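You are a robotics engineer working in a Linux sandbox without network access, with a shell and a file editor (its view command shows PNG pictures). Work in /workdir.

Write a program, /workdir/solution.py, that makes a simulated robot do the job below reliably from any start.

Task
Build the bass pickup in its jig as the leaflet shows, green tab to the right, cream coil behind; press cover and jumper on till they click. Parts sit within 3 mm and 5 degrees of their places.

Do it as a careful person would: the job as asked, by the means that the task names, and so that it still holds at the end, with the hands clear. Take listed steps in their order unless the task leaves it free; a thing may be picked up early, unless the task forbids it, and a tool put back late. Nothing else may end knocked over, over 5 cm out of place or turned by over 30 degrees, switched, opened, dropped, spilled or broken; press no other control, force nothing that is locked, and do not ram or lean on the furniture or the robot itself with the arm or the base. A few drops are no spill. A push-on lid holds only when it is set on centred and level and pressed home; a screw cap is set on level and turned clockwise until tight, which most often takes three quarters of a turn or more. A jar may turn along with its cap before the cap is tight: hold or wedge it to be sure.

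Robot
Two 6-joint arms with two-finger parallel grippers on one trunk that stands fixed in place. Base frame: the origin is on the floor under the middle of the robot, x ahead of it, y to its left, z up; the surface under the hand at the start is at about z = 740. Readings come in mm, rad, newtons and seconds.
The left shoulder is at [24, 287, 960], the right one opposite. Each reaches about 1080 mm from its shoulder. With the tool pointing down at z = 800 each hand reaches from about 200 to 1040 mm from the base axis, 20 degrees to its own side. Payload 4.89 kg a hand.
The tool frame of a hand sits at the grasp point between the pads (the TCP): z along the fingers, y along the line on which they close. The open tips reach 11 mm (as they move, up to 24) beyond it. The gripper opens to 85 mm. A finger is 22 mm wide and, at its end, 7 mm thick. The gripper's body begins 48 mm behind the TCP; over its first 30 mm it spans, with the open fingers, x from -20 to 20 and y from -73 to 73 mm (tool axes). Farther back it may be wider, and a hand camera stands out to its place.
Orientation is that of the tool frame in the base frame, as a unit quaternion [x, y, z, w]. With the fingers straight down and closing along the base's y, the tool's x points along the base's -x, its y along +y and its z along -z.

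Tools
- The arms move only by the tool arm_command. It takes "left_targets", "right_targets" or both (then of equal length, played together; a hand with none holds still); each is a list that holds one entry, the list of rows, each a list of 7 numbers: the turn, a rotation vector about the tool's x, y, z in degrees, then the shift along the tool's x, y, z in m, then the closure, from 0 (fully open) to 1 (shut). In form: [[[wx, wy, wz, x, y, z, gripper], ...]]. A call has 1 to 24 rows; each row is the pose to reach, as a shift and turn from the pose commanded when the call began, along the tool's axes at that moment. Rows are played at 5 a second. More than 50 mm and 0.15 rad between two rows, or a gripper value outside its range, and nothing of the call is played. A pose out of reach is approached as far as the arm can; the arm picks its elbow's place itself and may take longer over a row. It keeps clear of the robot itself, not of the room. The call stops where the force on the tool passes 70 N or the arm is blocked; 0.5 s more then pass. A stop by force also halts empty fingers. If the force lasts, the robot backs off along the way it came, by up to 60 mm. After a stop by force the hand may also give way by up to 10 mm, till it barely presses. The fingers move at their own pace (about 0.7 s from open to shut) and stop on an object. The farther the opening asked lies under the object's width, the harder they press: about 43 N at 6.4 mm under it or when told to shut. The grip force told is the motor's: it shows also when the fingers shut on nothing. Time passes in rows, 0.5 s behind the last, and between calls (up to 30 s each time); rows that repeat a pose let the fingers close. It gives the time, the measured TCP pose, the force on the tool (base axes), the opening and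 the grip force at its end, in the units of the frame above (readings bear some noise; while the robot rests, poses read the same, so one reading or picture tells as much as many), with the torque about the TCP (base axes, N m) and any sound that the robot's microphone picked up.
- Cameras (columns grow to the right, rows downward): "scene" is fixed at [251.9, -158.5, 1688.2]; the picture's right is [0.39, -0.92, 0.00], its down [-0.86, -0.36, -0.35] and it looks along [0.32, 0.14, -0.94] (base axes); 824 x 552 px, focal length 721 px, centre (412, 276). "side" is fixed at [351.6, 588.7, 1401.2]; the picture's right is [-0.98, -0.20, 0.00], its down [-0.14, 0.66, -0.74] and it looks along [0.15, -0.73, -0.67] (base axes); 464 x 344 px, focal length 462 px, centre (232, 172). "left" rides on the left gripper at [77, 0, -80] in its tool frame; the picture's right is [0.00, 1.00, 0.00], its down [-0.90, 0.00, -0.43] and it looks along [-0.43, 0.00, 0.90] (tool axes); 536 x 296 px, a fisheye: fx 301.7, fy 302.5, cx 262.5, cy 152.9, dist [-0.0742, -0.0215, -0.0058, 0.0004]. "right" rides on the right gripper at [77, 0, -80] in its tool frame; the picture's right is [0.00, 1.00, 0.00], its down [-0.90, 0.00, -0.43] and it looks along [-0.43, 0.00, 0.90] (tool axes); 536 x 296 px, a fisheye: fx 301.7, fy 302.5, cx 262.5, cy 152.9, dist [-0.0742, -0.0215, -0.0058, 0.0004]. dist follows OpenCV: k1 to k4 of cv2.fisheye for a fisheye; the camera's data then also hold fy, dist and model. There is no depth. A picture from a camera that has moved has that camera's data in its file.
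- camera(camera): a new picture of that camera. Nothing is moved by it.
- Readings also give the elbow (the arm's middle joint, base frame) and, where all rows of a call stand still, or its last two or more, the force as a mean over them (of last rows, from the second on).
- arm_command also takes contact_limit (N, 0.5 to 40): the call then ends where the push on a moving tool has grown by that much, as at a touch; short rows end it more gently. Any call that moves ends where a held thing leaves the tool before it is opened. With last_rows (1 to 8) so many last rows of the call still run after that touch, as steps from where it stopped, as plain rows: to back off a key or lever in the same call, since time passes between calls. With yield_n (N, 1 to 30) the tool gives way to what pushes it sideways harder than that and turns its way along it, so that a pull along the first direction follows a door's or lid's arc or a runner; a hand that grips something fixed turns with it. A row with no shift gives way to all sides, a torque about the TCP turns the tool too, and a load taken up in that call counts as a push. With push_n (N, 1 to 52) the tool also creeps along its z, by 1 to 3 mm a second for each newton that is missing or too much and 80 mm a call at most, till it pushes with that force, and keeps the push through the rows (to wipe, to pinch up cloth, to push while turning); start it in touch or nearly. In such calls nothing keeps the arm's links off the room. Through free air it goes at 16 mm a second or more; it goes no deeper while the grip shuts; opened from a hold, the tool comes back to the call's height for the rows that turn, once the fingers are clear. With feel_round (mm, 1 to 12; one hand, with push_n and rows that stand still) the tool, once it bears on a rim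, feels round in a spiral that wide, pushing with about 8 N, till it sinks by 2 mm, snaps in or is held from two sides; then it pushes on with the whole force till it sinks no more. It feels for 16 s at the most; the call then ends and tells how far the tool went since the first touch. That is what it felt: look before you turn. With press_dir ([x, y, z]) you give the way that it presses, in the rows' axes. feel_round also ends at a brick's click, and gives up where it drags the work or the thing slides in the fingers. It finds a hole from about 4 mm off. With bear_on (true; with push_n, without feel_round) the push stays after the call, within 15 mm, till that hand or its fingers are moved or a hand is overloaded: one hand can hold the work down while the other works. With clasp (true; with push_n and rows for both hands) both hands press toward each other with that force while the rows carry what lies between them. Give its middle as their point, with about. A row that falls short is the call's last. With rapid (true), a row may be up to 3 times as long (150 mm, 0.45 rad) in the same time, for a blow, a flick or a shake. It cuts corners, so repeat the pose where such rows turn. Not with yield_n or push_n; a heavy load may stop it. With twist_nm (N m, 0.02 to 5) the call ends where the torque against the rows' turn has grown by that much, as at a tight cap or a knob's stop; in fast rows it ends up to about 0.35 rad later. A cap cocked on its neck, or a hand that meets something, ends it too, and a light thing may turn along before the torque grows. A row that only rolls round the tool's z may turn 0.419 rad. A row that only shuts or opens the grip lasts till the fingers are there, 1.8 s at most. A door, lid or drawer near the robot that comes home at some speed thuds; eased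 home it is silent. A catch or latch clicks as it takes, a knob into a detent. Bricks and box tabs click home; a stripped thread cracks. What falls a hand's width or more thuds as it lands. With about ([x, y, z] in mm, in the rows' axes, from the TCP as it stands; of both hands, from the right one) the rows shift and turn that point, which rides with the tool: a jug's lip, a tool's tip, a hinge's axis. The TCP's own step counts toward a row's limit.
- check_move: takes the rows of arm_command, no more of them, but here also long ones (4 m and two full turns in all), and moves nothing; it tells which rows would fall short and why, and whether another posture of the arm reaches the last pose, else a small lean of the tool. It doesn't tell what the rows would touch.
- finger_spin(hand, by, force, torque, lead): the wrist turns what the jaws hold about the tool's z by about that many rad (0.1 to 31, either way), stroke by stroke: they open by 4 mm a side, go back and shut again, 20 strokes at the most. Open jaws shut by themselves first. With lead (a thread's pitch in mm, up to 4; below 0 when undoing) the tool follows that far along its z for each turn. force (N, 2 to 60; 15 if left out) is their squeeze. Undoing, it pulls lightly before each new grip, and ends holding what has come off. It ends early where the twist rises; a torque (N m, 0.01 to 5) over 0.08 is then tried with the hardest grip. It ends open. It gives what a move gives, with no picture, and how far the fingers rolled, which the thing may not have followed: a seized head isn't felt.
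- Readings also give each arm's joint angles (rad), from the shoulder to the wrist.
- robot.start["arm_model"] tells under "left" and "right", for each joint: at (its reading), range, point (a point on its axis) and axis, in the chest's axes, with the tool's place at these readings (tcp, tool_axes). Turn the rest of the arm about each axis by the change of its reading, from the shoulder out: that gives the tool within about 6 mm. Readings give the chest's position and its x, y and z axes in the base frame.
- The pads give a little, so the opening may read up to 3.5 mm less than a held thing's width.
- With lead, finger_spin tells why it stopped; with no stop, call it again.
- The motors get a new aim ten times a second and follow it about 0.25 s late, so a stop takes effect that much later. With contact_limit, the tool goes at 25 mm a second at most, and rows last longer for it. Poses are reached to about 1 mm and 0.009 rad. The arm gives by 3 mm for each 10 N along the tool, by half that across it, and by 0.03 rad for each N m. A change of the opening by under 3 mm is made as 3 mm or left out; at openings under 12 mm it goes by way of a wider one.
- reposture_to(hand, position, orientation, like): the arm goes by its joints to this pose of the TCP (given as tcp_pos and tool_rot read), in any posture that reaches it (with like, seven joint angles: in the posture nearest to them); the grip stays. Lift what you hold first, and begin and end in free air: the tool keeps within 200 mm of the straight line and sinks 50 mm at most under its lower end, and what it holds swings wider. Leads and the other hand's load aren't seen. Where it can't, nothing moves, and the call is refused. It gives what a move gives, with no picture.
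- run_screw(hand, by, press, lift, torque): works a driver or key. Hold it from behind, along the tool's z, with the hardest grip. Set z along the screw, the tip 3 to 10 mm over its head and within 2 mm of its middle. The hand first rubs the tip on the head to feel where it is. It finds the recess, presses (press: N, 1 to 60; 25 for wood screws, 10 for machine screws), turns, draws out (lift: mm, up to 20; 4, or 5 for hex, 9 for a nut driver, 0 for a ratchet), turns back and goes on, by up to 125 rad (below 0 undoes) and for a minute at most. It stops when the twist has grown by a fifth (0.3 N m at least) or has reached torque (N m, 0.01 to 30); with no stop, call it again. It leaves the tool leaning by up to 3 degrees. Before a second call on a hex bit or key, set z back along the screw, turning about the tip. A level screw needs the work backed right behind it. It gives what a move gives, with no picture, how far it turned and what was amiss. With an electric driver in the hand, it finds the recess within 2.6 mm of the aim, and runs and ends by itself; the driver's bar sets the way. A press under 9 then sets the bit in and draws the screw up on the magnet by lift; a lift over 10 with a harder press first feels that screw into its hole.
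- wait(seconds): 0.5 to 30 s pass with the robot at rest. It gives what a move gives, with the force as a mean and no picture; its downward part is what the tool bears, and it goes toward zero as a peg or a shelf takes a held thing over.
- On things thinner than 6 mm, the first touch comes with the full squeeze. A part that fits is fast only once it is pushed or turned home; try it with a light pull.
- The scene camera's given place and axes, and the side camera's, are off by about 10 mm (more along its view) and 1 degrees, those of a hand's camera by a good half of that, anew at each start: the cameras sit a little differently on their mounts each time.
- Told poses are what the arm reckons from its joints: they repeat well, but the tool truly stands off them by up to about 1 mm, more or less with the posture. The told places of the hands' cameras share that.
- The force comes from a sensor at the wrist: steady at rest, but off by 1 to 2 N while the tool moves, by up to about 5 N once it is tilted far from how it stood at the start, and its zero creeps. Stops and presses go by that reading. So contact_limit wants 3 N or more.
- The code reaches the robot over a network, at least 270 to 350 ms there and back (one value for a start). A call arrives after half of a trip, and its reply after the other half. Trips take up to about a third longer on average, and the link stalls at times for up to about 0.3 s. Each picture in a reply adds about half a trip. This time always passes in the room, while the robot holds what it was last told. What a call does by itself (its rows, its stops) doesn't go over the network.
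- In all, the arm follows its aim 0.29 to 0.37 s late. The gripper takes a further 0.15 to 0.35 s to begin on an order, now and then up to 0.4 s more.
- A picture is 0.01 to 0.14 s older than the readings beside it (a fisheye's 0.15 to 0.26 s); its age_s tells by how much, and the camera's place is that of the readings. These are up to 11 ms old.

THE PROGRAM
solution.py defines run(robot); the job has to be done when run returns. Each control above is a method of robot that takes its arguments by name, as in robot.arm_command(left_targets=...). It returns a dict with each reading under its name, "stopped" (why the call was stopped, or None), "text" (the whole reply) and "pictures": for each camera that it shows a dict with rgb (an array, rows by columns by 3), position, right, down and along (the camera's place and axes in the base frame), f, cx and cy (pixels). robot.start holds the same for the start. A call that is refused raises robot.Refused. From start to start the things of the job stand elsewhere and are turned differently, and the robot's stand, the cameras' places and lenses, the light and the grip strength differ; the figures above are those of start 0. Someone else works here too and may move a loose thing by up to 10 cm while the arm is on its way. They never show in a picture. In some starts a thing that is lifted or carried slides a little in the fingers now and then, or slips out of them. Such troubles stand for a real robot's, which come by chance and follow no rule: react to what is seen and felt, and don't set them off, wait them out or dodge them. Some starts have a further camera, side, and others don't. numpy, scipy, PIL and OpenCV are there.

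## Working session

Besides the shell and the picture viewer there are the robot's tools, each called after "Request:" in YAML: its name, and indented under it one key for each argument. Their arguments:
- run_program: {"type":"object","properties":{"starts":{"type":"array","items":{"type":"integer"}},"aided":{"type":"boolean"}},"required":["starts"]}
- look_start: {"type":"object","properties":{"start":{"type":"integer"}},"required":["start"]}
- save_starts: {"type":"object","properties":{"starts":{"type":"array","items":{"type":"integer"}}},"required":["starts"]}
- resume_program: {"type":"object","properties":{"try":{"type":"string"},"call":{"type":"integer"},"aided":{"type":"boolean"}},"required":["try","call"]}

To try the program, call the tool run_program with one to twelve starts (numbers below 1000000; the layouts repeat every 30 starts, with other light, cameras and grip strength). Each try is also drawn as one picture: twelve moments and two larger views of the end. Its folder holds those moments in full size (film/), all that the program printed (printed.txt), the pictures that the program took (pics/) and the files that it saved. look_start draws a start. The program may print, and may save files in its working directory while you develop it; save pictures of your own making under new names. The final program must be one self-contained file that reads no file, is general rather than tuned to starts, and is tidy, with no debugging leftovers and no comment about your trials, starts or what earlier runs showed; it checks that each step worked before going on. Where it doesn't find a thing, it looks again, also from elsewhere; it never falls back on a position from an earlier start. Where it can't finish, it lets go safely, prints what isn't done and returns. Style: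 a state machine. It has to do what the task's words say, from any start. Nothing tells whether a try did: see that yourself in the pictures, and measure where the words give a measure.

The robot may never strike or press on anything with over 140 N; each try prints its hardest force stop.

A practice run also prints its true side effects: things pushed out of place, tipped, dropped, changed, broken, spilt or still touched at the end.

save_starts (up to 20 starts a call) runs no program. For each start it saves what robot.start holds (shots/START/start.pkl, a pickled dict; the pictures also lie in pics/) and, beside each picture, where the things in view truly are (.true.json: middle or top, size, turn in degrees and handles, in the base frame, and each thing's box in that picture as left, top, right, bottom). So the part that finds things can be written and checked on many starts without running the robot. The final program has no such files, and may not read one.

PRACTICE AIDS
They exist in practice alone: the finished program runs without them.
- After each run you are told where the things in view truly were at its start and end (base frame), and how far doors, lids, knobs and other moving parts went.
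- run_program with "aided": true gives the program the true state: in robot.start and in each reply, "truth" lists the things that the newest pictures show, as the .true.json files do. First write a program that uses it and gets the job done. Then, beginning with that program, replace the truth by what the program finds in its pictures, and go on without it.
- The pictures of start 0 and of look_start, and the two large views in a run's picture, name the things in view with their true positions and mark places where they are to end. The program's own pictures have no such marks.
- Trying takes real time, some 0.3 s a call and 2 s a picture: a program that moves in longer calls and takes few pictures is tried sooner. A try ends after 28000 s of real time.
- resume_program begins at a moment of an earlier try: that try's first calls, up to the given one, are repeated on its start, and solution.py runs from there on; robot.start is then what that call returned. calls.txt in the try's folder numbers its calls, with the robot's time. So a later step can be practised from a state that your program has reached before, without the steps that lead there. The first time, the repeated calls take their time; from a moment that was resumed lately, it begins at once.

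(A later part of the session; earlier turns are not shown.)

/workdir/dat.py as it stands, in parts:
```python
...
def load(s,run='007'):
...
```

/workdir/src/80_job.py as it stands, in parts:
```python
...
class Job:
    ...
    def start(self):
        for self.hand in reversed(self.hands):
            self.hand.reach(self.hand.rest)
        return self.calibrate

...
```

```bash
cd /workdir && sed -n 1010,1509p solution.py
```

```text
    def ground(self):
        """All that a loose part may rest on, but for the assembly."""
        return moved(BENCH + BOARD, self.hand.jig) + [
            solid for thing in self.fixtures if thing.kind is not STANDING_LEAFLET for solid in thing.solids()]

    def doubts(self, thing):
        return sum(miss.kind.ready() is thing.kind.ready() and distance(miss.pose, thing.pose) < 12
                   for miss in self.missed)

    def expect(self, found, trouble):
        """Raises a setback, and remembers the place, if the part in work was not found there."""
        if not found:
            self.missed.append(copy.copy(self.part))
            raise Setback(f"the {self.part.kind.name} {trouble}")

    def find_again(self, choices, views, reach):
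        """Takes the choice that best agrees with the views for the part in work."""
        found = max((refine(choice, views, self.ground(), reach) for choice in choices),
                    key=lambda thing: thing.quality)
        self.expect(found.quality > 0.35, "is not at its place")
        self.part.kind, self.part.pose = found.kind, found.pose

    def is_seated(self, step, views):
        """Whether views of the bench show a fitted part on its seat."""
        jig = self.hand.jig
        seat, others = jig @ step.seat, self.assembly([other for other in self.built if other is not step]) + JIG
        views = BenchMap(views, jig).best_views(Thing(step.kind, seat), 4)
        return fit(step.kind.model, seat, views, SEAT_SPREADS, 3, moved(others, jig))[1] > 0.35

    def hand_toward(self, y):
        return self.hands[0 if y > 0 else 1]

    def clear_spot(self, solids):
        """A pose on the bench with room for these solids either way round, best before the jig between the arms."""
        bench, obstacles = self.hand.jig @ shift(z=-BOARD_HEIGHT), self.obstacles()
        solids = solids + moved(solids, turn("z", 180))
        places = sorted(itertools.product(range(-120, 241, 20), range(-115, 21, 15)),
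                        key=lambda place: np.hypot(apply(bench, (*place, 0))[1], 2 * (place[1] + 100)))
        best, most = None, -np.inf
        for place in places:
            room = gap(moved(solids, bench @ shift(*place)), obstacles, 6)
            if room > most:
                best, most = bench @ shift(*place), room
            if most >= 6:
                break
        return best

    def plan_grip(self, hand, spare=False, keep_roll=None):
        """Chooses the grip that has the most room around it, and tells that room."""
        part = self.part
        obstacles = [solid for solid in self.obstacles() if solid.clearance(part.pose[:3, 3]) < 200]
        choices = part.kind.spare_grips() if spare or part.askew else part.kind.grips
        best, room_of_best, most = None, -np.inf, -np.inf
        for degrees, (rank, grip) in itertools.product(np.arange(0, 360, part.kind.period), enumerate(choices)):
            pose = part.pose @ turn("z", degrees)
            tool = pose @ grip.tool
            if hand.can_reach(tool) and not any(distance(tool, b) < 4 and angle(tool, b) < 20 for b in self.blocked):
                room = gap(hand_solids(grip.width + SPARE_OPENING, tool), obstacles, 5)
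                roll = hand.roll(tool) - (-90 * hand.sign if keep_roll is None else keep_roll)
                merit = room + 4 * min(room - 1, 0) - 0.1 * rank - abs(roll) / (300 if keep_roll is None else 30)
                if merit > most:
                    best, room_of_best, most = (pose, grip), room, merit
        if best:
            part.pose, self.grip = best
        return room_of_best

    # ---- moving

    def use(self, hand):
        if self.hand not in (None, hand):
            self.travel(self.hand.rest)
        self.hand = hand

    def travel(self, goal):
        """Goes over all that lies on the bench and short of the leaflet, with a held part level."""
        farthest = self.hand.jig[0, 3] + 45 if self.hand.jig is not None else np.inf
        lean = np.degrees(np.arcsin(self.hold[0, 2])) if self.holding() else 0
        self.hand.travel(goal, self.bench_height + 95, farthest, lean)

    def hover(self):
        """The tool pose over the chosen grip."""
        tool = self.part.pose @ self.grip.tool
        return raised(tool, max(30, self.bench_height + 72 - tool[2, 3]))

    def holding(self):
        return self.hold is not None and self.hand.opening > 5

    def may_be_seated(self):
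        """Whether the part has clicked, or has left the fingers so near its seat that it may have dropped onto it."""
        if self.home is None or self.holding():
            return False
        return self.hand.clicked or self.hold is not None and np.hypot(*difference(self.home, self.hand.pose)[:2]) < 6

    def close_on(self, width, tool):
        """Comes down along the fingers onto the tool pose, and grips."""
        hand = self.hand
        hand.go(tool @ shift(z=-20), tool, pace=4, contact_limit=6)
        if distance(hand.pose, tool) > 2.5:
            self.blocked.append(tool)
            raise Setback(f"the fingers met something on their way to the {self.part.kind.name}")
        hand.set_opening(0)
        gripped = -5 < hand.opening - width < 2.5
        if not gripped:
            hand.set_opening(width + SPARE_OPENING)
        self.expect(gripped, "is not between the fingers")

    def let_go(self, lift):
        hand = self.hand
        hand.set_opening(hand.opening + 6)
        self.hold = None
        hand.withdraw(lift)

    def put_down(self, needs=()):
        """Sets the held part on a clear spot, which also has room for what it needs there."""
        hand, part = self.hand, self.part
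        spot = self.clear_spot([*part.kind.model, *hand_solids(hand.opening + 6, inverse(self.hold)), *needs])
        pose = min((spot, spot @ turn("z", 180)), key=lambda pose: abs(hand.roll(pose @ inverse(self.hold))))
        tool = pose @ inverse(self.hold)
        self.travel(raised(tool, 20))
        require(self.holding(), f"the {part.kind.name} slipped out")
        hand.go(raised(tool, -2), pace=2, contact_limit=4)
        self.let_go(30)
        part.pose, part.askew = pose, False

    def detour(self, reason):
        """Counts a way round as a setback, so that the job can't go in circles."""
        self.setbacks += 1
        require(self.setbacks < MOST_SETBACKS, reason)

    # ---- states: getting ready

    def start(self):
        for self.hand in reversed(self.hands):
            self.hand.reach(self.hand.rest)
        return self.calibrate

    def calibrate(self):
        """Measures a camera's place on its hand by the empty jig, and the jig's height by touch."""
        self.use(next(hand for hand in self.hands if hand.jig is None))
        hand, height = self.hand, self.bench_height + BOARD_HEIGHT
        hand.aim_opening(FULL_OPENING)
        for place in ((620, 30), (520, 30), (620, 170), (620, -110), (720, 30)):
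            self.travel(viewpoint(np.array([*place, height]), 330))
            if spotted := spot_jig(hand.look(), height):
                break
        require(spotted, "the jig is not in view")
        views = []
        for yaw, offset, span in ((90, 20, 190), (90, -10, 270), (0, -30, 200), (0, 30, 190), (-90, 20, 190),
                                  (-90, -10, 270)):
            yaw = yaw * hand.sign + self.setbacks % 3 * 7
            self.travel(viewpoint(spotted[0][:3, 3] + rot("z", yaw) @ (offset, 0, 0), span, yaw))
            views.append(hand.look())
        hand.mount, jig = calibrate(views, height, 3)
        hand.aim_opening(17)
        touch = frame(jig[:3, 3]) @ pinch(17, 0, 0, -90 * hand.sign)
        hand.reach(raised(touch, 12))
        require(not hand.go(raised(touch, -8), pace=1.5, contact_limit=4), "the jig's board was not felt")
        height = hand.pose[2, 3] - tip_length(hand.opening)
        hand.reach(raised(touch, 30))
        require(abs(height - jig[2, 3]) < 6, "something lies on the jig")
        hand.mount, hand.jig = calibrate(views, height, 0.02)
        self.bench_height = height - BOARD_HEIGHT
        return self.calibrate if any(hand.jig is None for hand in self.hands) else self.survey

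    def survey(self):
        """Looks over the whole bench, each time from other places, and lists what lies there."""
        views, aside = [], ((0, 0), (30, 30), (-30, -20))[self.surveys % 3]
        for hand in sorted(self.hands, key=lambda other: other is not self.hand):
            self.use(hand)
            hand.aim_opening(FULL_OPENING)
            for x, y in ((75, 0), (225, 0), (225, -100), (75, -100), (75, -200), (225, -200)):
                self.travel(viewpoint(apply(hand.jig, (aside[0] - x * hand.sign, aside[1] + y, 256)), 0, 0, 5))
                views.append(hand.look())
        self.surveys += 1
        if self.steps and (guide := self.steps[0].guide) and not self.is_seated(guide, views):
            self.built.remove(guide)
            self.steps.insert(0, guide)
        jig = self.hand.jig
        self.fixtures = self.fixtures or find_fixtures(views, jig)
        hidden = [solid for thing in self.fixtures if thing.kind is STANDING_LEAFLET for solid in thing.solids()]
        hidden += moved(JIG, jig)
        wanted = [step.kind for step in self.steps]
        bench = BenchMap(views, jig, hidden + moved(self.assembly(), jig))
        self.loose = find_parts(bench, wanted, self.ground(), self.doubts)
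        trusted = [thing.kind.ready() for thing in self.loose if thing.quality > 0.2 and not self.doubts(thing)]
        if self.built and wanted and trusted.count(wanted[0]) < wanted.count(wanted[0]):
            # The part for this step may have dropped onto the assembly.
            alike = self.assembly([step for step in self.built if step.kind is wanted[0]])
            bench = BenchMap(views, jig, hidden + moved(alike, jig))
            self.loose += find_parts(bench, wanted[:1], moved(LEDGES, jig), self.doubts, askew=True)
        return self.choose

    # ---- states: fetching a part

    def choose(self):
        """Picks the next step's part and the hand for it. Where it is hemmed in, it or a neighbour is moved first."""
        if not self.steps:
            return self.finish
        kind = self.steps[0].kind
        parts = [thing for thing in self.loose if thing.kind.ready() is kind]
        require(parts, f"no {kind.name} is in view")
        parts.sort(key=lambda thing: (self.doubts(thing), not thing.askew, thing.kind is not kind,
                                      self.hand_toward(thing.pose[1, 3]) is not self.hand))
        neighbours = [thing for thing in self.loose
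                      if thing not in parts and gap(thing.solids(), parts[0].solids(), 25) < 25]
        for things, spare, least_room in ((parts, False, 2), (parts, False, 0.5), (parts, True, 1),
                                          (neighbours, True, 1)):
            for side, self.part in itertools.product((1, -1), things):
                hand = self.hand_toward(side * self.part.pose[1, 3])
                if self.plan_grip(hand, spare) > least_room:
                    self.use(hand)
                    return self.approach
        self.part = parts[0]
        self.use(self.hand_toward(self.part.pose[1, 3]))
        if self.part.askew or self.setbacks > MOST_SETBACKS // 2:
            require(self.plan_grip(self.hand, True) > -1.5, f"there is no room to grip the {kind.name}")
            return self.approach
        return self.drag

    def approach(self):
        """Finds the part anew from over its grip and from aside of that."""
        hand, part, obstacles, hover = self.hand, self.part, self.obstacles(), self.hover()
        hand.aim_opening(self.grip.width + 14)
        ways = ((-50, 35), (-50, -35), (-20, 45), (-20, -45), (-50, 0), (20, 0))
        self.travel(max((raised(hover, 35) @ shift(*way) for way in ways),
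                        key=lambda pose: gap(hand_solids(self.grip.width + 14, pose), obstacles, 10)))
        views = [hand.look()]
        hand.reach(hover)
        views.append(hand.look())
        self.find_again(guesses(part), views, 9)
        if self.plan_grip(hand, not self.grip.fits, hand.roll(hover)) > (-0.5 if self.grip.fits else -2):
            return self.grasp
        self.detour(f"there is no room to grip the {part.kind.name}")
        return self.choose

    def grasp(self):
        hand, tool, hover = self.hand, self.part.pose @ self.grip.tool, self.hover()
        hand.aim_opening(self.grip.width + SPARE_OPENING)
        if angle(hover, hand.aim) > 25:
            self.travel(hover)
        hand.reach(hover)
        self.close_on(self.grip.width, tool)
        x, _, z = difference(hand.pose, tool)[:3]
        self.hold = shift(x, 0, z) @ inverse(self.grip.tool)
        if not self.grip.fits:
            return self.move_aside
        if self.part.kind.toppled:
            return self.topple
        return self.lay_down if self.part.kind.tipped else self.line_up

    def move_aside(self):
        self.put_down()
        self.detour(f"the {self.steps[0].kind.name} can't be gripped as it is to be fitted")
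        return self.choose

    def drag(self):
        """Draws a part that is hemmed in into the open, with the shut finger tips pressed on its top."""
        hand, part = self.hand, self.part
        obstacles = [solid for solid in self.obstacles() if solid.rings[1][0, 2] > part.pose[2, 3] + 2]

        def merit(way):
            gaps = [gap(moved(part.solids(), shift(*way * k / 5)), obstacles, 20) for k in range(6)]
            x, y = difference(hand.jig, shift(*way) @ part.pose)[:2]
            off_the_bench = max(0, abs(x) - 230, -190 - y)
            return gaps[-1] + 10 * min(0, min(gaps) - min(gaps[0], 2)) - np.linalg.norm(way) / 30 - off_the_bench

        way = max((rot("z", degrees) @ part.pose[:3, 0] * length
                   for degrees in range(0, 360, 30) for length in (25, 55, 100)), key=merit)
        tool = max((part.pose @ turn("z", degrees) @ shift(y=aside) @ pinch(0, 0, part.kind.top)
                    for degrees in range(0, 360, 90) for aside in (0, -3, 3)),
                   key=lambda pose: (hand.can_reach(pose), gap(hand_solids(0, pose), obstacles, 4)))
        hand.aim_opening(0)
        self.travel(raised(tool, 25))
        self.expect(not hand.go(raised(tool, -3), pace=2, contact_limit=5), "is not at its place")
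        hand.go(shift(*way) @ hand.aim, pace=8, push_n=8)
        hand.aim = hand.pose
        hand.withdraw(30)
        self.detour(f"there is no room to grip the {part.kind.name}")
        return self.survey

    # ---- states: turning a part right way up

    def topple(self):
        """Sets a bar that stands on its side down past its balance, so that it falls flat."""
        thickness, height = self.grip.width, self.part.kind.toppled.grips[0].width
        lean = np.degrees(np.arctan2(thickness, height)) + 10
        self.hold = self.hold @ shift(y=thickness / 2) @ turn("x", lean) @ shift(y=height / 2)
        self.part.kind = self.part.kind.toppled
        return self.move_aside

    def lay_down(self):
        """Lays the part on a clear spot, pointing to the left or the right."""
        part = self.part
        width, before, hold = tipping(part.kind)
        self.put_down([solid for tool in (before, inverse(hold), part.kind.tipped.grips[0].tool)
                       for solid in hand_solids(width + SPARE_OPENING, tool)])
        if part.pose[1, 0] * (part.pose[1, 3] + 40 * self.hand.sign) < 0:
            part.pose = part.pose @ turn("z", 180)
        return self.tip if part.kind is POLE_ON_SIDE else self.examine

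    def examine(self):
        """Looks at the jumper's ends, to see how it rests and which end has the holes."""
        hand, part, ends = self.hand, self.part, []
        hand.aim_opening(FULL_OPENING)
        for laid in (part.pose, part.pose @ turn("z", 180)):
            self.travel(face_viewpoint(laid))
            view = hand.look()
            self.find_again(jumper_guesses(laid), [view], 16)
            if angle(laid, part.pose) > 45:
                self.detour("the jumper lies crosswise")
                require(self.plan_grip(hand) > -0.5, "there is no room to grip the jumper")
                return self.grasp
            if part.kind is JUMPER_ON_EDGE:
                self.detour("the jumper rests on a narrow face")
                return self.tip
            ends.append((hole_contrast(view, part.pose), part.pose))
            if ends[-1][0] > 0.1:
                break
        part.pose = max(ends, key=lambda end: end[0])[1]
        return self.tip

    def tip(self):
        """Grips the part with the hand leaning one way, and leans it the other way to set the part on its end.

        The fingers first point to their arm's own side, which keeps the wrist high and over the bench.
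        """
        self.use(self.hand_toward(self.part.pose[1, 0]))
        hand, part = self.hand, self.part
        width, before, hold = tipping(part.kind)
        hand.aim_opening(width + 14)
        self.travel(raised(part.pose @ before, 30))
        part.pose, match = fit(part.kind.model, part.pose, [hand.look()], (4, 4, 0.1, 0.02, 0.02, 8), 12)
        self.expect(match > 0.3, "is not at its place")
        hand.reach(part.pose @ before @ shift(z=-30))
        self.close_on(width, part.pose @ before)
        self.hold, part.kind = hold, part.kind.tipped
        tool = part.pose @ inverse(hold)
        hand.reach(raised(hand.aim, 25), raised(tool, 25), raised(tool, 10))
        require(self.holding(), f"the {part.kind.name} slipped out")
        hand.go(raised(tool, -3), pace=1.5, contact_limit=4)
        self.let_go(35)
        return self.choose

    # ---- states: fitting a part

    def check_hold(self, view):
        """Measures how the part sits in the fingers."""
        kind, guess = self.part.kind, view.tool @ self.hold
        require(self.holding(), f"the {kind.name} slipped out")
        spin = 0.01 if kind.period == ROUND else 0.5
        pose, match = fit(kind.model, guess, [view], (2, 0.4, 0.2, 0.3, 0.2, spin), 8)
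        if kind is STANDING_POLE and match < 0.55:
            return  # a pole's bright top does not stand out against every ground
        require(match > 0.35 and distance(guess, pose) < 2.5, f"the {kind.name} has slid in the fingers")
        self.hold = inverse(view.tool) @ pose

    def measure_stack(self, view, guides):
        """The plate's pose as these fitted parts show it, or the jig's while it is empty."""
        jig = self.hand.jig
        hidden = moved(self.part.kind.model, view.tool @ self.hold, HIDDEN)
        hidden += moved(self.assembly([step for step in self.built if step not in guides]), jig)
        if guides:
            hidden += moved(JIG, jig)
        pose, match = fit(self.assembly(guides) or JIG, jig, [view], SEAT_SPREADS, 4, hidden)
        return pose if match > 0.3 else jig

    def push_till_click(self, height):
        """Presses harder and harder while the hand's height over its goal shows the part to be on its catch."""
        for force in (15, 25, 35, 45, 52):
            if not self.hand.clicked and abs(height()) < 2.5:
                self.hand.push(force)

    def line_up(self):
        """Carries the part over its seat, and finds by sight the tool pose at which it is home."""
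        hand, step = self.hand, self.steps[0]
        around = moved(self.assembly() + JIG, hand.jig)

        def merit(seat):
            tool = raised(hand.jig @ seat @ inverse(self.hold), step.release)
            return gap(hand_solids(self.grip.width + 6, tool), around, 1.5), -abs(hand.roll(tool))

        seat = max([step.seat] + [step.seat @ turn("z", 180)] * (step.kind.period < 360), key=merit)
        self.home, hand.clicked = hand.jig @ seat @ inverse(self.hold), False
        self.travel(raised(self.home, step.entry + 20))
        self.check_hold(hand.look())
        hand.reach(raised(hand.jig @ seat @ inverse(self.hold), step.entry + 6))
        view = hand.look()
        self.check_hold(view)
        self.home = self.measure_stack(view, [step.guide] if step.guide else self.built) @ seat @ inverse(self.hold)
        hand.reach(raised(self.home, step.entry + 4))
        return self.probe if step.guide else self.insert

    def probe(self):
        """Lowers a pole piece; where it meets its coil, lifts it and tries beside. Sliding would tilt and wedge it."""
        hand, step, seen = self.hand, self.steps[0], self.home
        for way in PROBES:
            require(self.holding(), f"the {step.kind.name} slipped out")
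            self.home = seen @ shift(*way)
            hand.reach(raised(self.home, step.entry + 2))
            hand.go(raised(self.home, step.release), pace=1.5, contact_limit=5)
            if hand.pose[2, 3] - self.home[2, 3] < step.entry - 3:
                self.let_go(22)
                return self.press
            hand.reach(raised(hand.aim, 3))
        raise Setback(f"the {step.kind.name} does not go into its hole")

    def insert(self):
        """Lowers the part; where it catches on an edge, feels round for the way in."""
        hand, step = self.hand, self.steps[0]

        def height():
            return hand.pose[2, 3] - self.home[2, 3]

        hand.reach(raised(self.home, step.entry + 2))
        hand.go(raised(self.home, step.release or -1.5), pace=2, contact_limit=8)
        for radius in (2, 4):
            if height() > step.release + step.play and self.holding() and not hand.clicked:
                hand.push(10, feel_round=radius)
        if step.kind is STANDING_JUMPER:
            self.push_till_click(height)    # in the grip, which keeps it from turning on its pins
        guided = height() < max(step.release + step.play, step.entry - 5)
        require(guided or hand.clicked, f"the {step.kind.name} does not go onto its seat")
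        self.let_go(22)
        return self.press

    def press(self):
        """Presses the part home with the finger tips, and feels that it is at its height."""
        hand, step = self.hand, self.steps[0]
        tool = min((hand.jig @ step.seat @ turn("z", degrees) @ step.press.tool for degrees in (0, 180)),
                   key=lambda pose: angle(pose, hand.aim))

        def height():
            return hand.pose[2, 3] - tool[2, 3]

        hand.set_opening(step.press.width)
        hand.reach(raised(tool, hand.aim[2, 3] - tool[2, 3]))
        hand.go(raised(tool, -4), pace=2, contact_limit=5)
        if 1.5 < height() < step.entry - 4:
            hand.push(10)
        if step.clicks:
            self.push_till_click(height)
        reached = height()
        hand.withdraw(22)
        require(reached > -2.5, f"the {step.kind.name} is not on its seat")
        if reached > 1.5 or step.clicks and not hand.clicked:
            self.home = raised(self.home, max(reached - 3, step.release))
            return self.take_back
        self.built.append(self.steps.pop(0))
        self.loose.remove(self.part)
        self.setbacks, self.blocked, self.home = 0, [], None
        return self.choose

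    def take_back(self):
        """Grips a part that has not gone home again, so that it can be fitted anew."""
        hand = self.hand
        hand.set_opening(self.grip.width + SPARE_OPENING)
        hand.reach(raised(self.home, hand.aim[2, 3] - self.home[2, 3]))
        self.close_on(self.grip.width, self.home)
        self.hold = inverse(self.grip.tool)
        raise Setback(f"the {self.part.kind.name} does not go home")

    # ---- states: the end, and setbacks

    def finish(self):
        self.use(None)
        print("The pickup is built.")

    def recover(self):
        """Gets the hand free and clear; a part that it still holds is set down."""
        self.hand.withdraw(30)
        if self.may_be_seated():
            self.hold = None
            return self.press
        if self.holding():
            self.put_down()
        self.hold = self.home = None
        if self.setbacks >= MOST_SETBACKS:
            return self.give_up
        return self.survey if all(hand.jig is not None for hand in self.hands) else self.calibrate

    def give_up(self):
        """Lowers what the hand holds till it rests on something, lets go and tells what is left."""
        print("Not done:", ", ".join(step.kind.name for step in self.steps) or "taking the hands away")
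        with contextlib.suppress(Setback, self.hand.robot.Refused):
            if self.holding():
                self.hand.go(raised(self.hand.aim, self.bench_height - self.hand.aim[2, 3]), pace=4, contact_limit=4)
                self.let_go(30)
            self.use(None)


def run(robot):
    job = Job(robot)
    state = job.start
    while state:
        try:
            state = state()
        except (Setback, robot.Refused) as trouble:
            print("Setback:", trouble)
            job.setbacks += 1
            state = job.recover if job.setbacks <= MOST_SETBACKS else job.give_up
```

```bash
cd /workdir && wc -l runs/053_start1051/calls.txt && tail -n 190 runs/053_start1051/calls.txt | cut -c1-260 | head -100
```

```text
714 runs/053_start1051/calls.txt
525 1035.0 s camera
526 1037.2 s arm_command
527 1037.5 s camera
528 1039.9 s arm_command
529 1040.3 s camera
530 1044.2 s arm_command
531 1049.2 s arm_command
532 1049.5 s camera
533 1052.7 s arm_command
534 1053.0 s camera
535 1055.4 s arm_command
536 1055.8 s camera
537 1058.2 s arm_command
538 1058.6 s camera
539 1060.9 s arm_command
540 1061.3 s camera
541 1063.5 s arm_command
542 1063.8 s camera
543 1073.6 s arm_command
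544 1079.8 s arm_command
545 1081.9 s arm_command
546 1082.3 s camera
547 1084.0 s arm_command
548 1084.4 s camera
549 1086.0 s arm_command
550 1091.7 s arm_command
551 1093.5 s arm_command
552 1093.8 s camera
553 1096.6 s arm_command
554 1096.9 s camera
555 1099.5 s arm_command
556 1099.8 s camera
557 1102.3 s arm_command
558 1102.7 s camera
559 1105.1 s arm_command
560 1105.4 s camera
561 1107.6 s arm_command
562 1107.9 s camera
563 1111.5 s arm_command
564 1116.2 s arm_command
565 1116.6 s camera
566 1119.3 s arm_command
567 1119.7 s camera
568 1122.3 s arm_command
569 1122.6 s camera
570 1124.8 s arm_command
571 1125.2 s camera
572 1127.5 s arm_command
573 1127.9 s camera
574 1130.2 s arm_command
575 1130.6 s camera
576 1141.4 s arm_command
577 1141.7 s camera
578 1143.7 s arm_command
579 1144.1 s camera
580 1145.6 s arm_command
581 1150.0 s arm_command
582 1150.3 s camera
583 1153.1 s arm_command
584 1153.4 s camera
585 1155.6 s arm_command
586 1155.9 s camera
587 1158.1 s arm_command
588 1158.5 s camera
589 1160.8 s arm_command
590 1161.2 s camera
591 1163.5 s arm_command
592 1163.9 s camera
593 1167.5 s arm_command
594 1172.2 s arm_command
595 1172.6 s camera
596 1175.1 s arm_command
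597 1175.5 s camera
598 1177.6 s arm_command
599 1178.0 s camera
600 1180.3 s arm_command
601 1180.6 s camera
602 1182.8 s arm_command
603 1183.1 s camera
604 1185.3 s arm_command
605 1185.7 s camera
606 1192.5 s arm_command
607 1196.9 s arm_command
608 1197.2 s camera
609 1199.0 s arm_command
610 1199.3 s camera
611 1201.0 s arm_command
612 1204.3 s arm_command
613 1206.8 s arm_command
614 1210.4 s arm_command
615 1213.8 s arm_command
616 1216.1 s arm_command
617 1217.5 s arm_command
618 1221.0 s arm_command
619 1221.4 s camera
620 1222.9 s arm_command
621 1225.5 s arm_command
622 1227.8 s arm_command
623 1231.8 s arm_command
624 1234.3 s arm_command
```

```bash
cd /workdir && cat mk.sh && cat dev.py | head -120 && cat rs.py | head -60
```

```text
cd /workdir && cat src/*.py dev.py > solution.py && python -c "import solution"
import pickle,os,base64
np.set_printoptions(suppress=True,precision=2,linewidth=170)
def P(T): return np.r_[T[:3,3],heading(T),tilt(T)]
LOG=[]; STATES=[]
RESUME=None
#RESUME#
_look=Hand.look
def look(self):
    import sys
    v=_look(self); got=self.robot.last
    p=dict(got['pictures'][self.side]); p['rgb']=cv2.imencode('.png',p['rgb'])[1]
    f=sys._getframe(1); tags=[]
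    while f and len(tags)<3: tags.append(f.f_code.co_name); f=f.f_back
    j=JOB[0]
    LOG.append(dict(tags=tags,side=self.side,pic=p,tool=v.tool,opening=self.opening,mount=self.mount,jig=self.jig,truth=got.get('truth'),
        kind=j.part and j.part.kind.name,pose=j.part and j.part.pose,hold=j.hold,built=len(j.built)))
    print('   look',len(LOG)-1)
    return v
Hand.look=look
JOB=[]
import sys
_fit=fit
def fit(model,guess,views,spreads,reach=8,others=()):
    r=_fit(model,guess,views,spreads,reach,others); who=sys._getframe(1).f_code.co_name
    if who in('check_hold','measure_stack','tip'): print(who[-5:],difference(guess,r[0]),r[1])
    return r
_refine=refine
def refine(thing,views,ground,reach):
    r=_refine(thing,views,ground,reach)
    if reach>6: print('refine',r.kind.name,difference(thing.pose,r.pose),r.quality)
    return r
_hc=hole_contrast
def hole_contrast(v,p):
    r=_hc(v,p); print('holes',r); return r
_play=Hand._play
def play(self,poses,**o):
    r=_play(self,poses,**o); j=JOB[0]; f=sys._getframe(1); names=[]
    while f and len(names)<6: names.append(f.f_code.co_name); f=f.f_back
    if o and j.steps:
        st=j.steps[0]
        if 'insert' in names or 'probe' in names: print('felt' if 'push_n' in o else 'down',self.pose[2,3]-j.home[2,3]-st.release,difference(j.home,self.pose),self.force,self.reply['stopped'])
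        elif 'press' in names: print('push' if 'push_n' in o else 'touch',o.get('push_n',''),self.pose[2,3]-(self.jig@st.seat@st.press.tool)[2,3],self.force,self.clicked)
    return r
Hand._play=play
_so=Hand.set_opening
def so(self,o):
    _so(self,o)
    if o==0 and sys._getframe(1).f_code.co_name=='close_on': print('grip',self.opening)
Hand.set_opening=so
_det=Job.detour
def det(self,reason): print('Detour',reason); _det(self,reason)
Job.detour=det
_fp=find_parts
def find_parts(*a,**k):
    r=_fp(*a,**k); print('found',', '.join(f"{t.kind.name[:5]}{'|'*bool(t.kind.toppled)} {t.quality:.2f}"+(f' {P(inverse(a[0].bench)@t.pose)}' if k else '') for t in r)); return r
class Counting:
    def __init__(s,robot): s.r=robot; s.n=0; s.start=robot.start; s.Refused=robot.Refused; s.last=robot.start
    def __getattr__(s,name):
        def call(**k):
            s.n+=1; s.last=getattr(s.r,name)(**k)
            for l in s.last['text'].split('\n'):
                if 'sound' in l.lower() or 'heard' in l.lower(): print('   ~',l)
            return s.last
        return call
KINDS={k.name:k for k in [*globals().values(),*SOUGHT_KINDS] if isinstance(k,Kind)}
def snap(j):
    th=lambda t:(t.kind.name,t.pose,t.quality)
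    return dict(hands=[{k:v for k,v in h.__dict__.items() if k not in('robot','reply')} for h in j.hands],hand=j.hand and j.hands.index(j.hand),
      built=len(j.built),bench=j.bench_height,fixtures=[th(t) for t in j.fixtures],loose=[th(t) for t in j.loose],
      part=j.loose.index(j.part) if j.part in j.loose else None,grip=j.grip and (j.grip.width,j.grip.tool,j.grip.fits),hold=j.hold,home=j.home,surveys=j.surveys)
def restore(robot,d):
    r=Counting(robot)
    hs=[]
    for x in d['hands']:
        h=Hand.__new__(Hand); h.__dict__.update(x); h.robot=r; h.reply=robot.start; hs.append(h)
    g=globals(); H=g['Hand']; it=iter(hs); g['Hand']=lambda *a: next(it)
    r.start=dict(robot.start); r.start.setdefault('chest position',[0,0,960])
    j=_Job(r); g['Hand']=H
    th=lambda t:Thing(KINDS[t[0]],t[1],t[2])
    j.hand=None if d['hand'] is None else j.hands[d['hand']]; j.built,j.steps=j.steps[:d['built']],j.steps[d['built']:]
    j.bench_height=d['bench']; j.fixtures=[th(t) for t in d['fixtures']]; j.loose=[th(t) for t in d['loose']]
    j.part=None if d['part'] is None else j.loose[d['part']]; j.grip=d['grip'] and Grip(*d['grip']); j.hold=d['hold']; j.home=d['home']; j.surveys=d['surveys']
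    r.n=d['calls']
    return j
_Job=Job
STATE_NAMES='start calibrate survey choose approach grasp move_aside drag topple lay_down examine tip line_up probe insert press take_back inspect finish recover give_up'.split()
def _wrap(name):
    f=getattr(_Job,name)
    def g(self):
        r=self.hands[0].robot
        print('--',name,self.part and self.part.kind.name,self.hand and self.hand.side,'call',r.n,'t',int(r.last.get('clock',0)))
        STATES.append(dict(snap(self),state=name,calls=r.n))
        return f(self)
    setattr(_Job,name,g)
for _n in STATE_NAMES:
    if hasattr(_Job,_n): _wrap(_n)
def Job(robot):
    if RESUME:
        d=pickle.loads(base64.b64decode(RESUME)); j=restore(robot,d); j.start=getattr(j,d['state'])
    else: j=_Job(Counting(robot))
    JOB.append(j); return j
_run=run
def run(robot):
    import builtins,io,traceback
    out=io.StringIO(); pr=builtins.print
    def p(*a): pr(*[f'{x:.2f}' if isinstance(x,(float,np.floating)) else x for x in a],file=out)
    globals()['print']=p
    try: _run(robot)
    except Exception: out.write(traceback.format_exc())
    finally:
        pickle.dump(LOG,open('log.pkl','wb')); pickle.dump(STATES,open('states.pkl','wb')); open('dev.txt','w').write(out.getvalue())
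        pr('\n'.join([l[:110] for l in out.getvalue().split('\n') if l.startswith(('Setback','Detour','The ','Not ','Trace')) or 'Error' in l][-8:]))
import sys,pickle,base64,os
os.system('sh mk.sh')
S=pickle.load(open(sys.argv[1]+'/states.pkl','rb'))
d=[x for x in S if x['calls']==int(sys.argv[2]) and (len(sys.argv)<4 or x['state']==sys.argv[3])][0]
s=open('solution.py').read().replace('#RESUME#','RESUME=%r'%base64.b64encode(pickle.dumps(d)))
open('solution.py','w').write(s); print(d['state'],d['calls'])
```

```bash
cd /workdir && cmp solution.py final_c.py && echo same; tail -n 95 runs/053_start1051/calls.txt | awk '{printf "%s:%s:%s  ", $1,$2,substr($4,1,3)} END {print ""}'; ls runs/053_start1051/pics | tail -30; cat runs/053_start1051/printed.txt | head -40
```

```text
same
620:1222.9:arm  621:1225.5:arm  622:1227.8:arm  623:1231.8:arm  624:1234.3:arm  625:1236.7:arm  626:1238.2:arm  627:1241.8:arm  628:1242.1:cam  629:1243.9:arm  630:1244.2:cam  631:1246.5:arm  632:1249.2:arm  633:1251.5:arm  634:1254.1:arm  635:1254.5:cam  636:1256.0:arm  637:1256.4:cam  638:1258.0:arm  639:1259.3:arm  640:1261.3:arm  641:1262.6:arm  642:1263.9:arm  643:1265.8:arm  644:1267.1:arm  645:1268.4:arm  646:1271.1:arm  647:1273.5:arm  648:1274.8:arm  649:1277.1:arm  650:1278.5:arm  651:1281.9:arm  652:1283.3:arm  653:1288.3:arm  654:1292.8:arm  655:1293.2:cam  656:1295.0:arm  657:1295.3:cam  658:1297.0:arm  659:1300.3:arm  660:1303.1:arm  661:1307.8:arm  662:1308.2:cam  663:1309.8:arm  664:1310.1:cam  665:1311.7:arm  666:1313.1:arm  667:1316.6:arm  668:1319.3:arm  669:1320.7:arm  670:1322.0:arm  671:1324.3:arm  672:1325.7:arm  673:1328.0:arm  674:1330.8:arm  675:1332.1:arm  676:1333.4:arm  677:1338.5:arm  678:1343.3:arm  679:1343.6:cam  680:1345.4:arm  681:1345.7:cam  682:1347.5:arm  683:1350.8:arm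  684:1353.4:arm  685:1357.3:arm  686:1360.8:arm  687:1363.1:arm  688:1364.5:arm  689:1367.4:arm  690:1367.7:cam  691:1373.8:arm  692:1375.7:arm  693:1376.0:cam  694:1381.3:arm  695:1385.6:arm  696:1386.7:arm  697:1387.8:arm  698:1389.0:arm  699:1390.1:arm  700:1391.3:arm  701:1392.4:arm  702:1393.5:arm  703:1394.7:arm  704:1395.8:arm  705:1396.9:arm  706:1398.1:arm  707:1399.2:arm  708:1400.3:arm  709:1401.5:arm  710:1402.6:arm  711:1403.8:arm  712:1404.9:arm  713:1406.0:arm  714:1410.8:arm  
661_right.json
661_right.png
663_right.json
663_right.png
673_right.json
673_right.png
682_right.json
682_right.png
684_right.json
684_right.png
689_right.json
689_right.png
691_right.json
691_right.png
710_left.json
710_left.png
712_left.json
712_left.png
717_left.json
717_left.png
719_left.json
719_left.png
735_right.json
735_right.png
737_right.json
737_right.png
746_right.json
746_right.png
749_right.json
749_right.png
Setback: the left hand did not get where it was sent (stopped in row 5 (left hand): the held thing left the tool; the commanded pose is now the measured one)
Setback: the right hand did not get where it was sent (stopped in row 5 (right hand): the held thing left the tool; the commanded pose is now the measured one)
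Setback: the left hand did not get where it was sent (stopped in row 5 (left hand): the held thing left the tool; the commanded pose is now the measured one)
Setback: no pole piece is in view
Setback: the pole piece is not at its place
Setback: the lying pole piece is not at its place
Setback: there is no room to grip the pole piece
Setback: the lying pole piece is not at its place
Setback: the lying pole piece is not at its place
Setback: the left hand did not get where it was sent (out of reach)
Setback: the left hand did not get where it was sent (out of reach)
Setback: the left hand did not get where it was sent (out of reach)
Setback: the left hand did not get where it was sent (out of reach)
Setback: the left hand did not get where it was sent (out of reach)
Setback: the left hand did not get where it was sent (out of reach)
Setback: the left hand did not get where it was sent (out of reach)
Setback: the left hand did not get where it was sent (out of reach)
Setback: the left hand did not get where it was sent (out of reach)
Setback: the left hand did not get where it was sent (out of reach)
Not done: jumper
```

```bash
cd /workdir && cat > solution.py <<'EOF'
def run(robot):
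    print(robot.start["text"][:1500])
    for k in ("left_tcp_pos", "left_tool_rot", "left_joint angles", "left_elbow"):
        print(k, robot.start.get(k))
    r = robot.check_move(left_targets=[[[0, 0, 0, 0, 0, -0.015, 0.6], [0, 0, 0, 0, 0, -0.03, 0.6]]])
    print(r["text"][:1200])
    r = robot.arm_command(left_targets=[[[0, 0, 0, 0, 0, -0.015, 0.6], [0, 0, 0, 0, 0, -0.03, 0.6]]])
    print(r["text"][:1500])
    robot.camera(camera="scene")
EOF
python - <<'EOF'
import pickle,glob
f=sorted(glob.glob('/workdir/shots/*/start.pkl'))[0]
d=pickle.load(open(f,'rb')); print(d['arm_model']['left']['range'])
EOF
```

```text
[[-2.96706, 2.96706], [-1.65806, 1.95477], [0.0, 0.0], [0.03491, 2.86234], [-1.15192, 4.76475], [-2.96706, 2.96706], [-3.05433, 3.05433]]
```

Request:
resume_program:
  try: "053_start1051"
  call: 695

```text
start 1051: the program ran to its end; ended at 1388 s after 3 calls; force stops 0; side effects: none; picture: runs/054_start1051/film.png
truly, at the start (base frame, mm): brass base plate middle [431.0, 208.0, 758.0], turned 96.0 degrees; bar magnet middle [562.0, 196.0, 753.0], turned -84.0 degrees; cream wound coil middle [696.0, -120.0, 746.0], turned -104.0 degrees; black wound coil middle [569.0, -163.0, 746.0], turned -89.0 degrees; steel pole piece middle [592.0, 111.0, 751.0], turned -59.0 degrees; steel pole piece middle [553.0, 18.0, 751.0], turned 69.0 degrees; steel pole piece middle [545.0, -91.0, 751.0], turned -2.0 degrees; steel pole piece middle [534.0, 50.0, 751.0], turned 169.0 degrees; steel pole piece middle [520.0, -9.0, 751.0], turned 94.0 degrees; steel pole piece middle [525.0, 122.0, 751.0], turned 150.0 degrees; steel pole piece middle [658.0, -274.0, 751.0], turned 89.0 degrees; steel pole piece middle [423.0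, 75.0, 751.0], turned 25.0 degrees; black pickup cover middle [773.0, 282.0, 750.0], turned 173.0 degrees; red jumper middle [642.0, -144.0, 746.0], turned -89.0 degrees; black paste jar middle [611.0, 373.0, 761.0], turned -90.0 degrees; blue wax stick middle [557.0, 367.0, 771.0], turned -90.0 degrees
truly, at the end (base frame, mm): brass base plate middle [635.0, 0.0, 766.0], turned -90.0 degrees; bar magnet middle [636.0, 10.0, 759.0], turned -90.0 degrees; cream wound coil middle [647.0, 9.0, 768.0], turned -90.0 degrees; black wound coil middle [624.0, 10.0, 768.0], turned -90.0 degrees; steel pole piece middle [624.0, 38.0, 768.0], turned -61.0 degrees; steel pole piece middle [647.0, 0.0, 768.0], turned -18.0 degrees; steel pole piece middle [625.0, -19.0, 768.0], turned -21.0 degrees; steel pole piece middle [646.0, 19.0, 768.0], turned -153.0 degrees; steel pole piece middle [647.0, 38.0, 768.0], turned 57.0 degrees; steel pole piece middle [624.0, 0.0, 768.0], turned -15.0 degrees; steel pole piece middle [647.0, -19.0, 768.0], turned -179.0 degrees; steel pole piece middle [624.0, 19.0, 768.0], turned 62.0 degrees; black pickup cover middle [635.0, 10.0, 767.0], turned 90.0 degrees; red jumper middle [535.0, -90.0, 746.0], turned -90.0 degrees; brass bush middle [461.0, -520.0, 757.0], turned -90.0 degrees; brass bush middle [461.0, -470.0, 757.0], turned -90.0 degrees
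clock: 1385.6
left_tcp_pos: [530.6, -98.1, 1018.8]
left_tool_rot: [0.63, 0.638, 0.317, -0.31]
left_ft_force: [-2.3, 1.2, 2.0]
left_moment: [-0.39, -0.19, -0.23]
left_gripper_width: 29.7
left_grip_force: 0.1
left_joint angles: [0.829, 1.196, 0.0, 0.065, 0.496, 2.14, -0.494]
left_elbow: [322.2, 124.1, 1115.9]
left hand out of reach, approached as far as the arm can: row 16 (row 16: joint 3 at its end (1 is at the shoulder); short by 14.0 mm and 0.052 rad)
right_tcp_pos: [380.0, -499.9, 1020.9]
right_tool_rot: [0.002, 1.0, -0.001, 0.0]
right_ft_force: [-1.1, 0.6, 0.7]
right_moment: [-0.12, -0.13, 0.03]
right_gripper_width: 85.1
right_grip_force: 0.0
right_joint angles: [-0.661, -0.445, 0.0, 2.224, 1.78, 1.573, -0.658]
right_elbow: [-79.9, -301.9, 1344.1]
left joints allow a turn about the tool's z of: [2.443, -3.491]
chest position: [0.2, -0.2, 959.9]
chest axes: [[1.0, -0.0001, -0.0002], [0.0001, 1.0, 0.0003], [0.0002, -0.0003, 1.0]]
left_tcp_pos [530.6, -98.1, 1018.8]
left_tool_rot [0.63, 0.638, 0.317, -0.31]
left_joint angles [0.829, 1.196, 0.0, 0.065, 0.496, 2.14, -0.494]
left_elbow [322.2, 124.1, 1115.9]
left hand would fall short: row 1, 2 (row 1: joint 3 at its end (1 is at the shoulder); short by 14.0 mm and 0.0 rad; no clear posture reaches the last pose from here; it does with the tool turned by [0.0, -0.314, -0.419] rad about the base axes)
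clock: 1387.7
left_tcp_pos: [529.9, -97.5, 1020.6]
left_tool_rot: [0.629, 0.638, 0.316, -0.311]
left_ft_force: [-2.1, 1.6, 2.3]
left_moment: [-0.43, -0.14, -0.22]
left_gripper_width: 34.4
left_grip_force: 0.0
left_joint angles: [0.829, 1.213, 0.0, 0.026, 0.471, 2.14, -0.494]
left_elbow: [323.7, 121.9, 1108.9]
left hand out of reach, approached as far as the arm can: row 1 (row 1: joint 3 at its end (1 is at the shoulder); short by 14.0 mm and 0.0 rad)
right_tcp_pos: [379.9, -499.4, 1021.1]
right_tool_rot: [0.002, 1.0, -0.001, 0.0]
right_ft_force: [-1.0, 0.9, 1.1]
right_moment: [-0.13, -0.11, 0.03]
right_gripper_width: 85.1
right_grip_force: 0.1
right_joint angles: [-0.66, -0.443, 0.0, 2.224, 1.78, 1.573, -0.656]
right_elbow: [-79.9, -301.9, 1344.1]
left joints allow a turn about the tool's z of: [2.443, -3.491]
chest position: [0.1, 0.1, 959.9]
chest axes: [[1.0, 0.0, 0.0], [0.0, 1.0, 0.0], [0.0, 0.0, 1.0]]
```

```bash
cd /workdir && cp final_c.py solution.py && ls runs | tail -2
```

```text
053_start1059
054_start1051
```

```bash
cd /workdir && cmp solution.py final_c.py && cat src/*.py | cmp - final_c.py && ls src && cat ed.py && ls runs/*/states.pkl | wc -l && python - <<'EOF'
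import pickle,glob,numpy as np
np.set_printoptions(suppress=True,precision=2,linewidth=170)
f=sorted(glob.glob('/workdir/shots/*/start.pkl'))[0]
d=pickle.load(open(f,'rb'))
for s in ('left','right'):
    a=d['arm_model'][s]
    for k in a: print(s,k,np.array(a[k]))
EOF
```

```text
00_head.py
10_geometry.py
20_models.py
30_vision.py
40_hand.py
50_jig.py
60_kinds.py
70_search.py
80_job.py
def sub(p,*pairs):
    p='/workdir/'+p; s=open(p).read()
    for a,b in pairs:
        assert s.count(a)==1,(p,a,s.count(a))
        s=s.replace(a,b)
    open(p,'w').write(s)
109
left at [0.26 0.11 0.   1.62 1.73 1.57 0.27]
left range [[-2.97  2.97]
 [-1.66  1.95]
 [ 0.    0.  ]
 [ 0.03  2.86]
 [-1.15  4.76]
 [-2.97  2.97]
 [-3.05  3.05]]
left point [[ 60.  420.    0. ]
 [ 23.9 286.8   0. ]
 [ 23.9 286.8   0. ]
 [103.  401.1 422.5]
 [476.8 299.8 361.6]
 [443.6 177.2 361.6]
 [539.9 151.1 261.4]]
left axis [[ 0.    0.   -1.  ]
 [ 0.26  0.97  0.  ]
 [ 0.    0.    0.  ]
 [ 0.26  0.97  0.  ]
 [-0.26 -0.97  0.  ]
 [ 0.97 -0.26 -0.  ]
 [ 0.   -0.    1.  ]]
left slides [False False False False False False False]
left tcp [539.7 151.1 119.4]
left tool_axes [[-1. -0.  0.]
 [-0.  1.  0.]
 [-0.  0. -1.]]
right at [0.01 0.08 0.   1.69 1.76 1.57 0.01]
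right range [[-2.97  2.97]
 [-1.66  1.95]
 [ 0.    0.  ]
 [ 0.03  2.86]
 [-1.15  4.76]
 [-2.97  2.97]
 [-3.05  3.05]]
right point [[  60.  -420.     0. ]
 [  58.  -282.     0. ]
 [  58.  -282.     0. ]
 [  92.2 -412.5  423.8]
 [ 477.1 -406.8  349.4]
 [ 475.2 -279.8  349.4]
 [ 575.1 -278.3  249.4]]
right axis [[ 0.    0.    1.  ]
 [-0.01  1.    0.  ]
 [ 0.    0.    0.  ]
 [-0.01  1.    0.  ]
 [ 0.01 -1.    0.  ]
 [-1.   -0.01  0.  ]
 [-0.    0.   -1.  ]]
right slides [False False False False False False False]
right tcp [ 575.1 -278.3  107.4]
right tool_axes [[-1. -0.  0.]
 [-0.  1.  0.]
 [-0.  0. -1.]]
```

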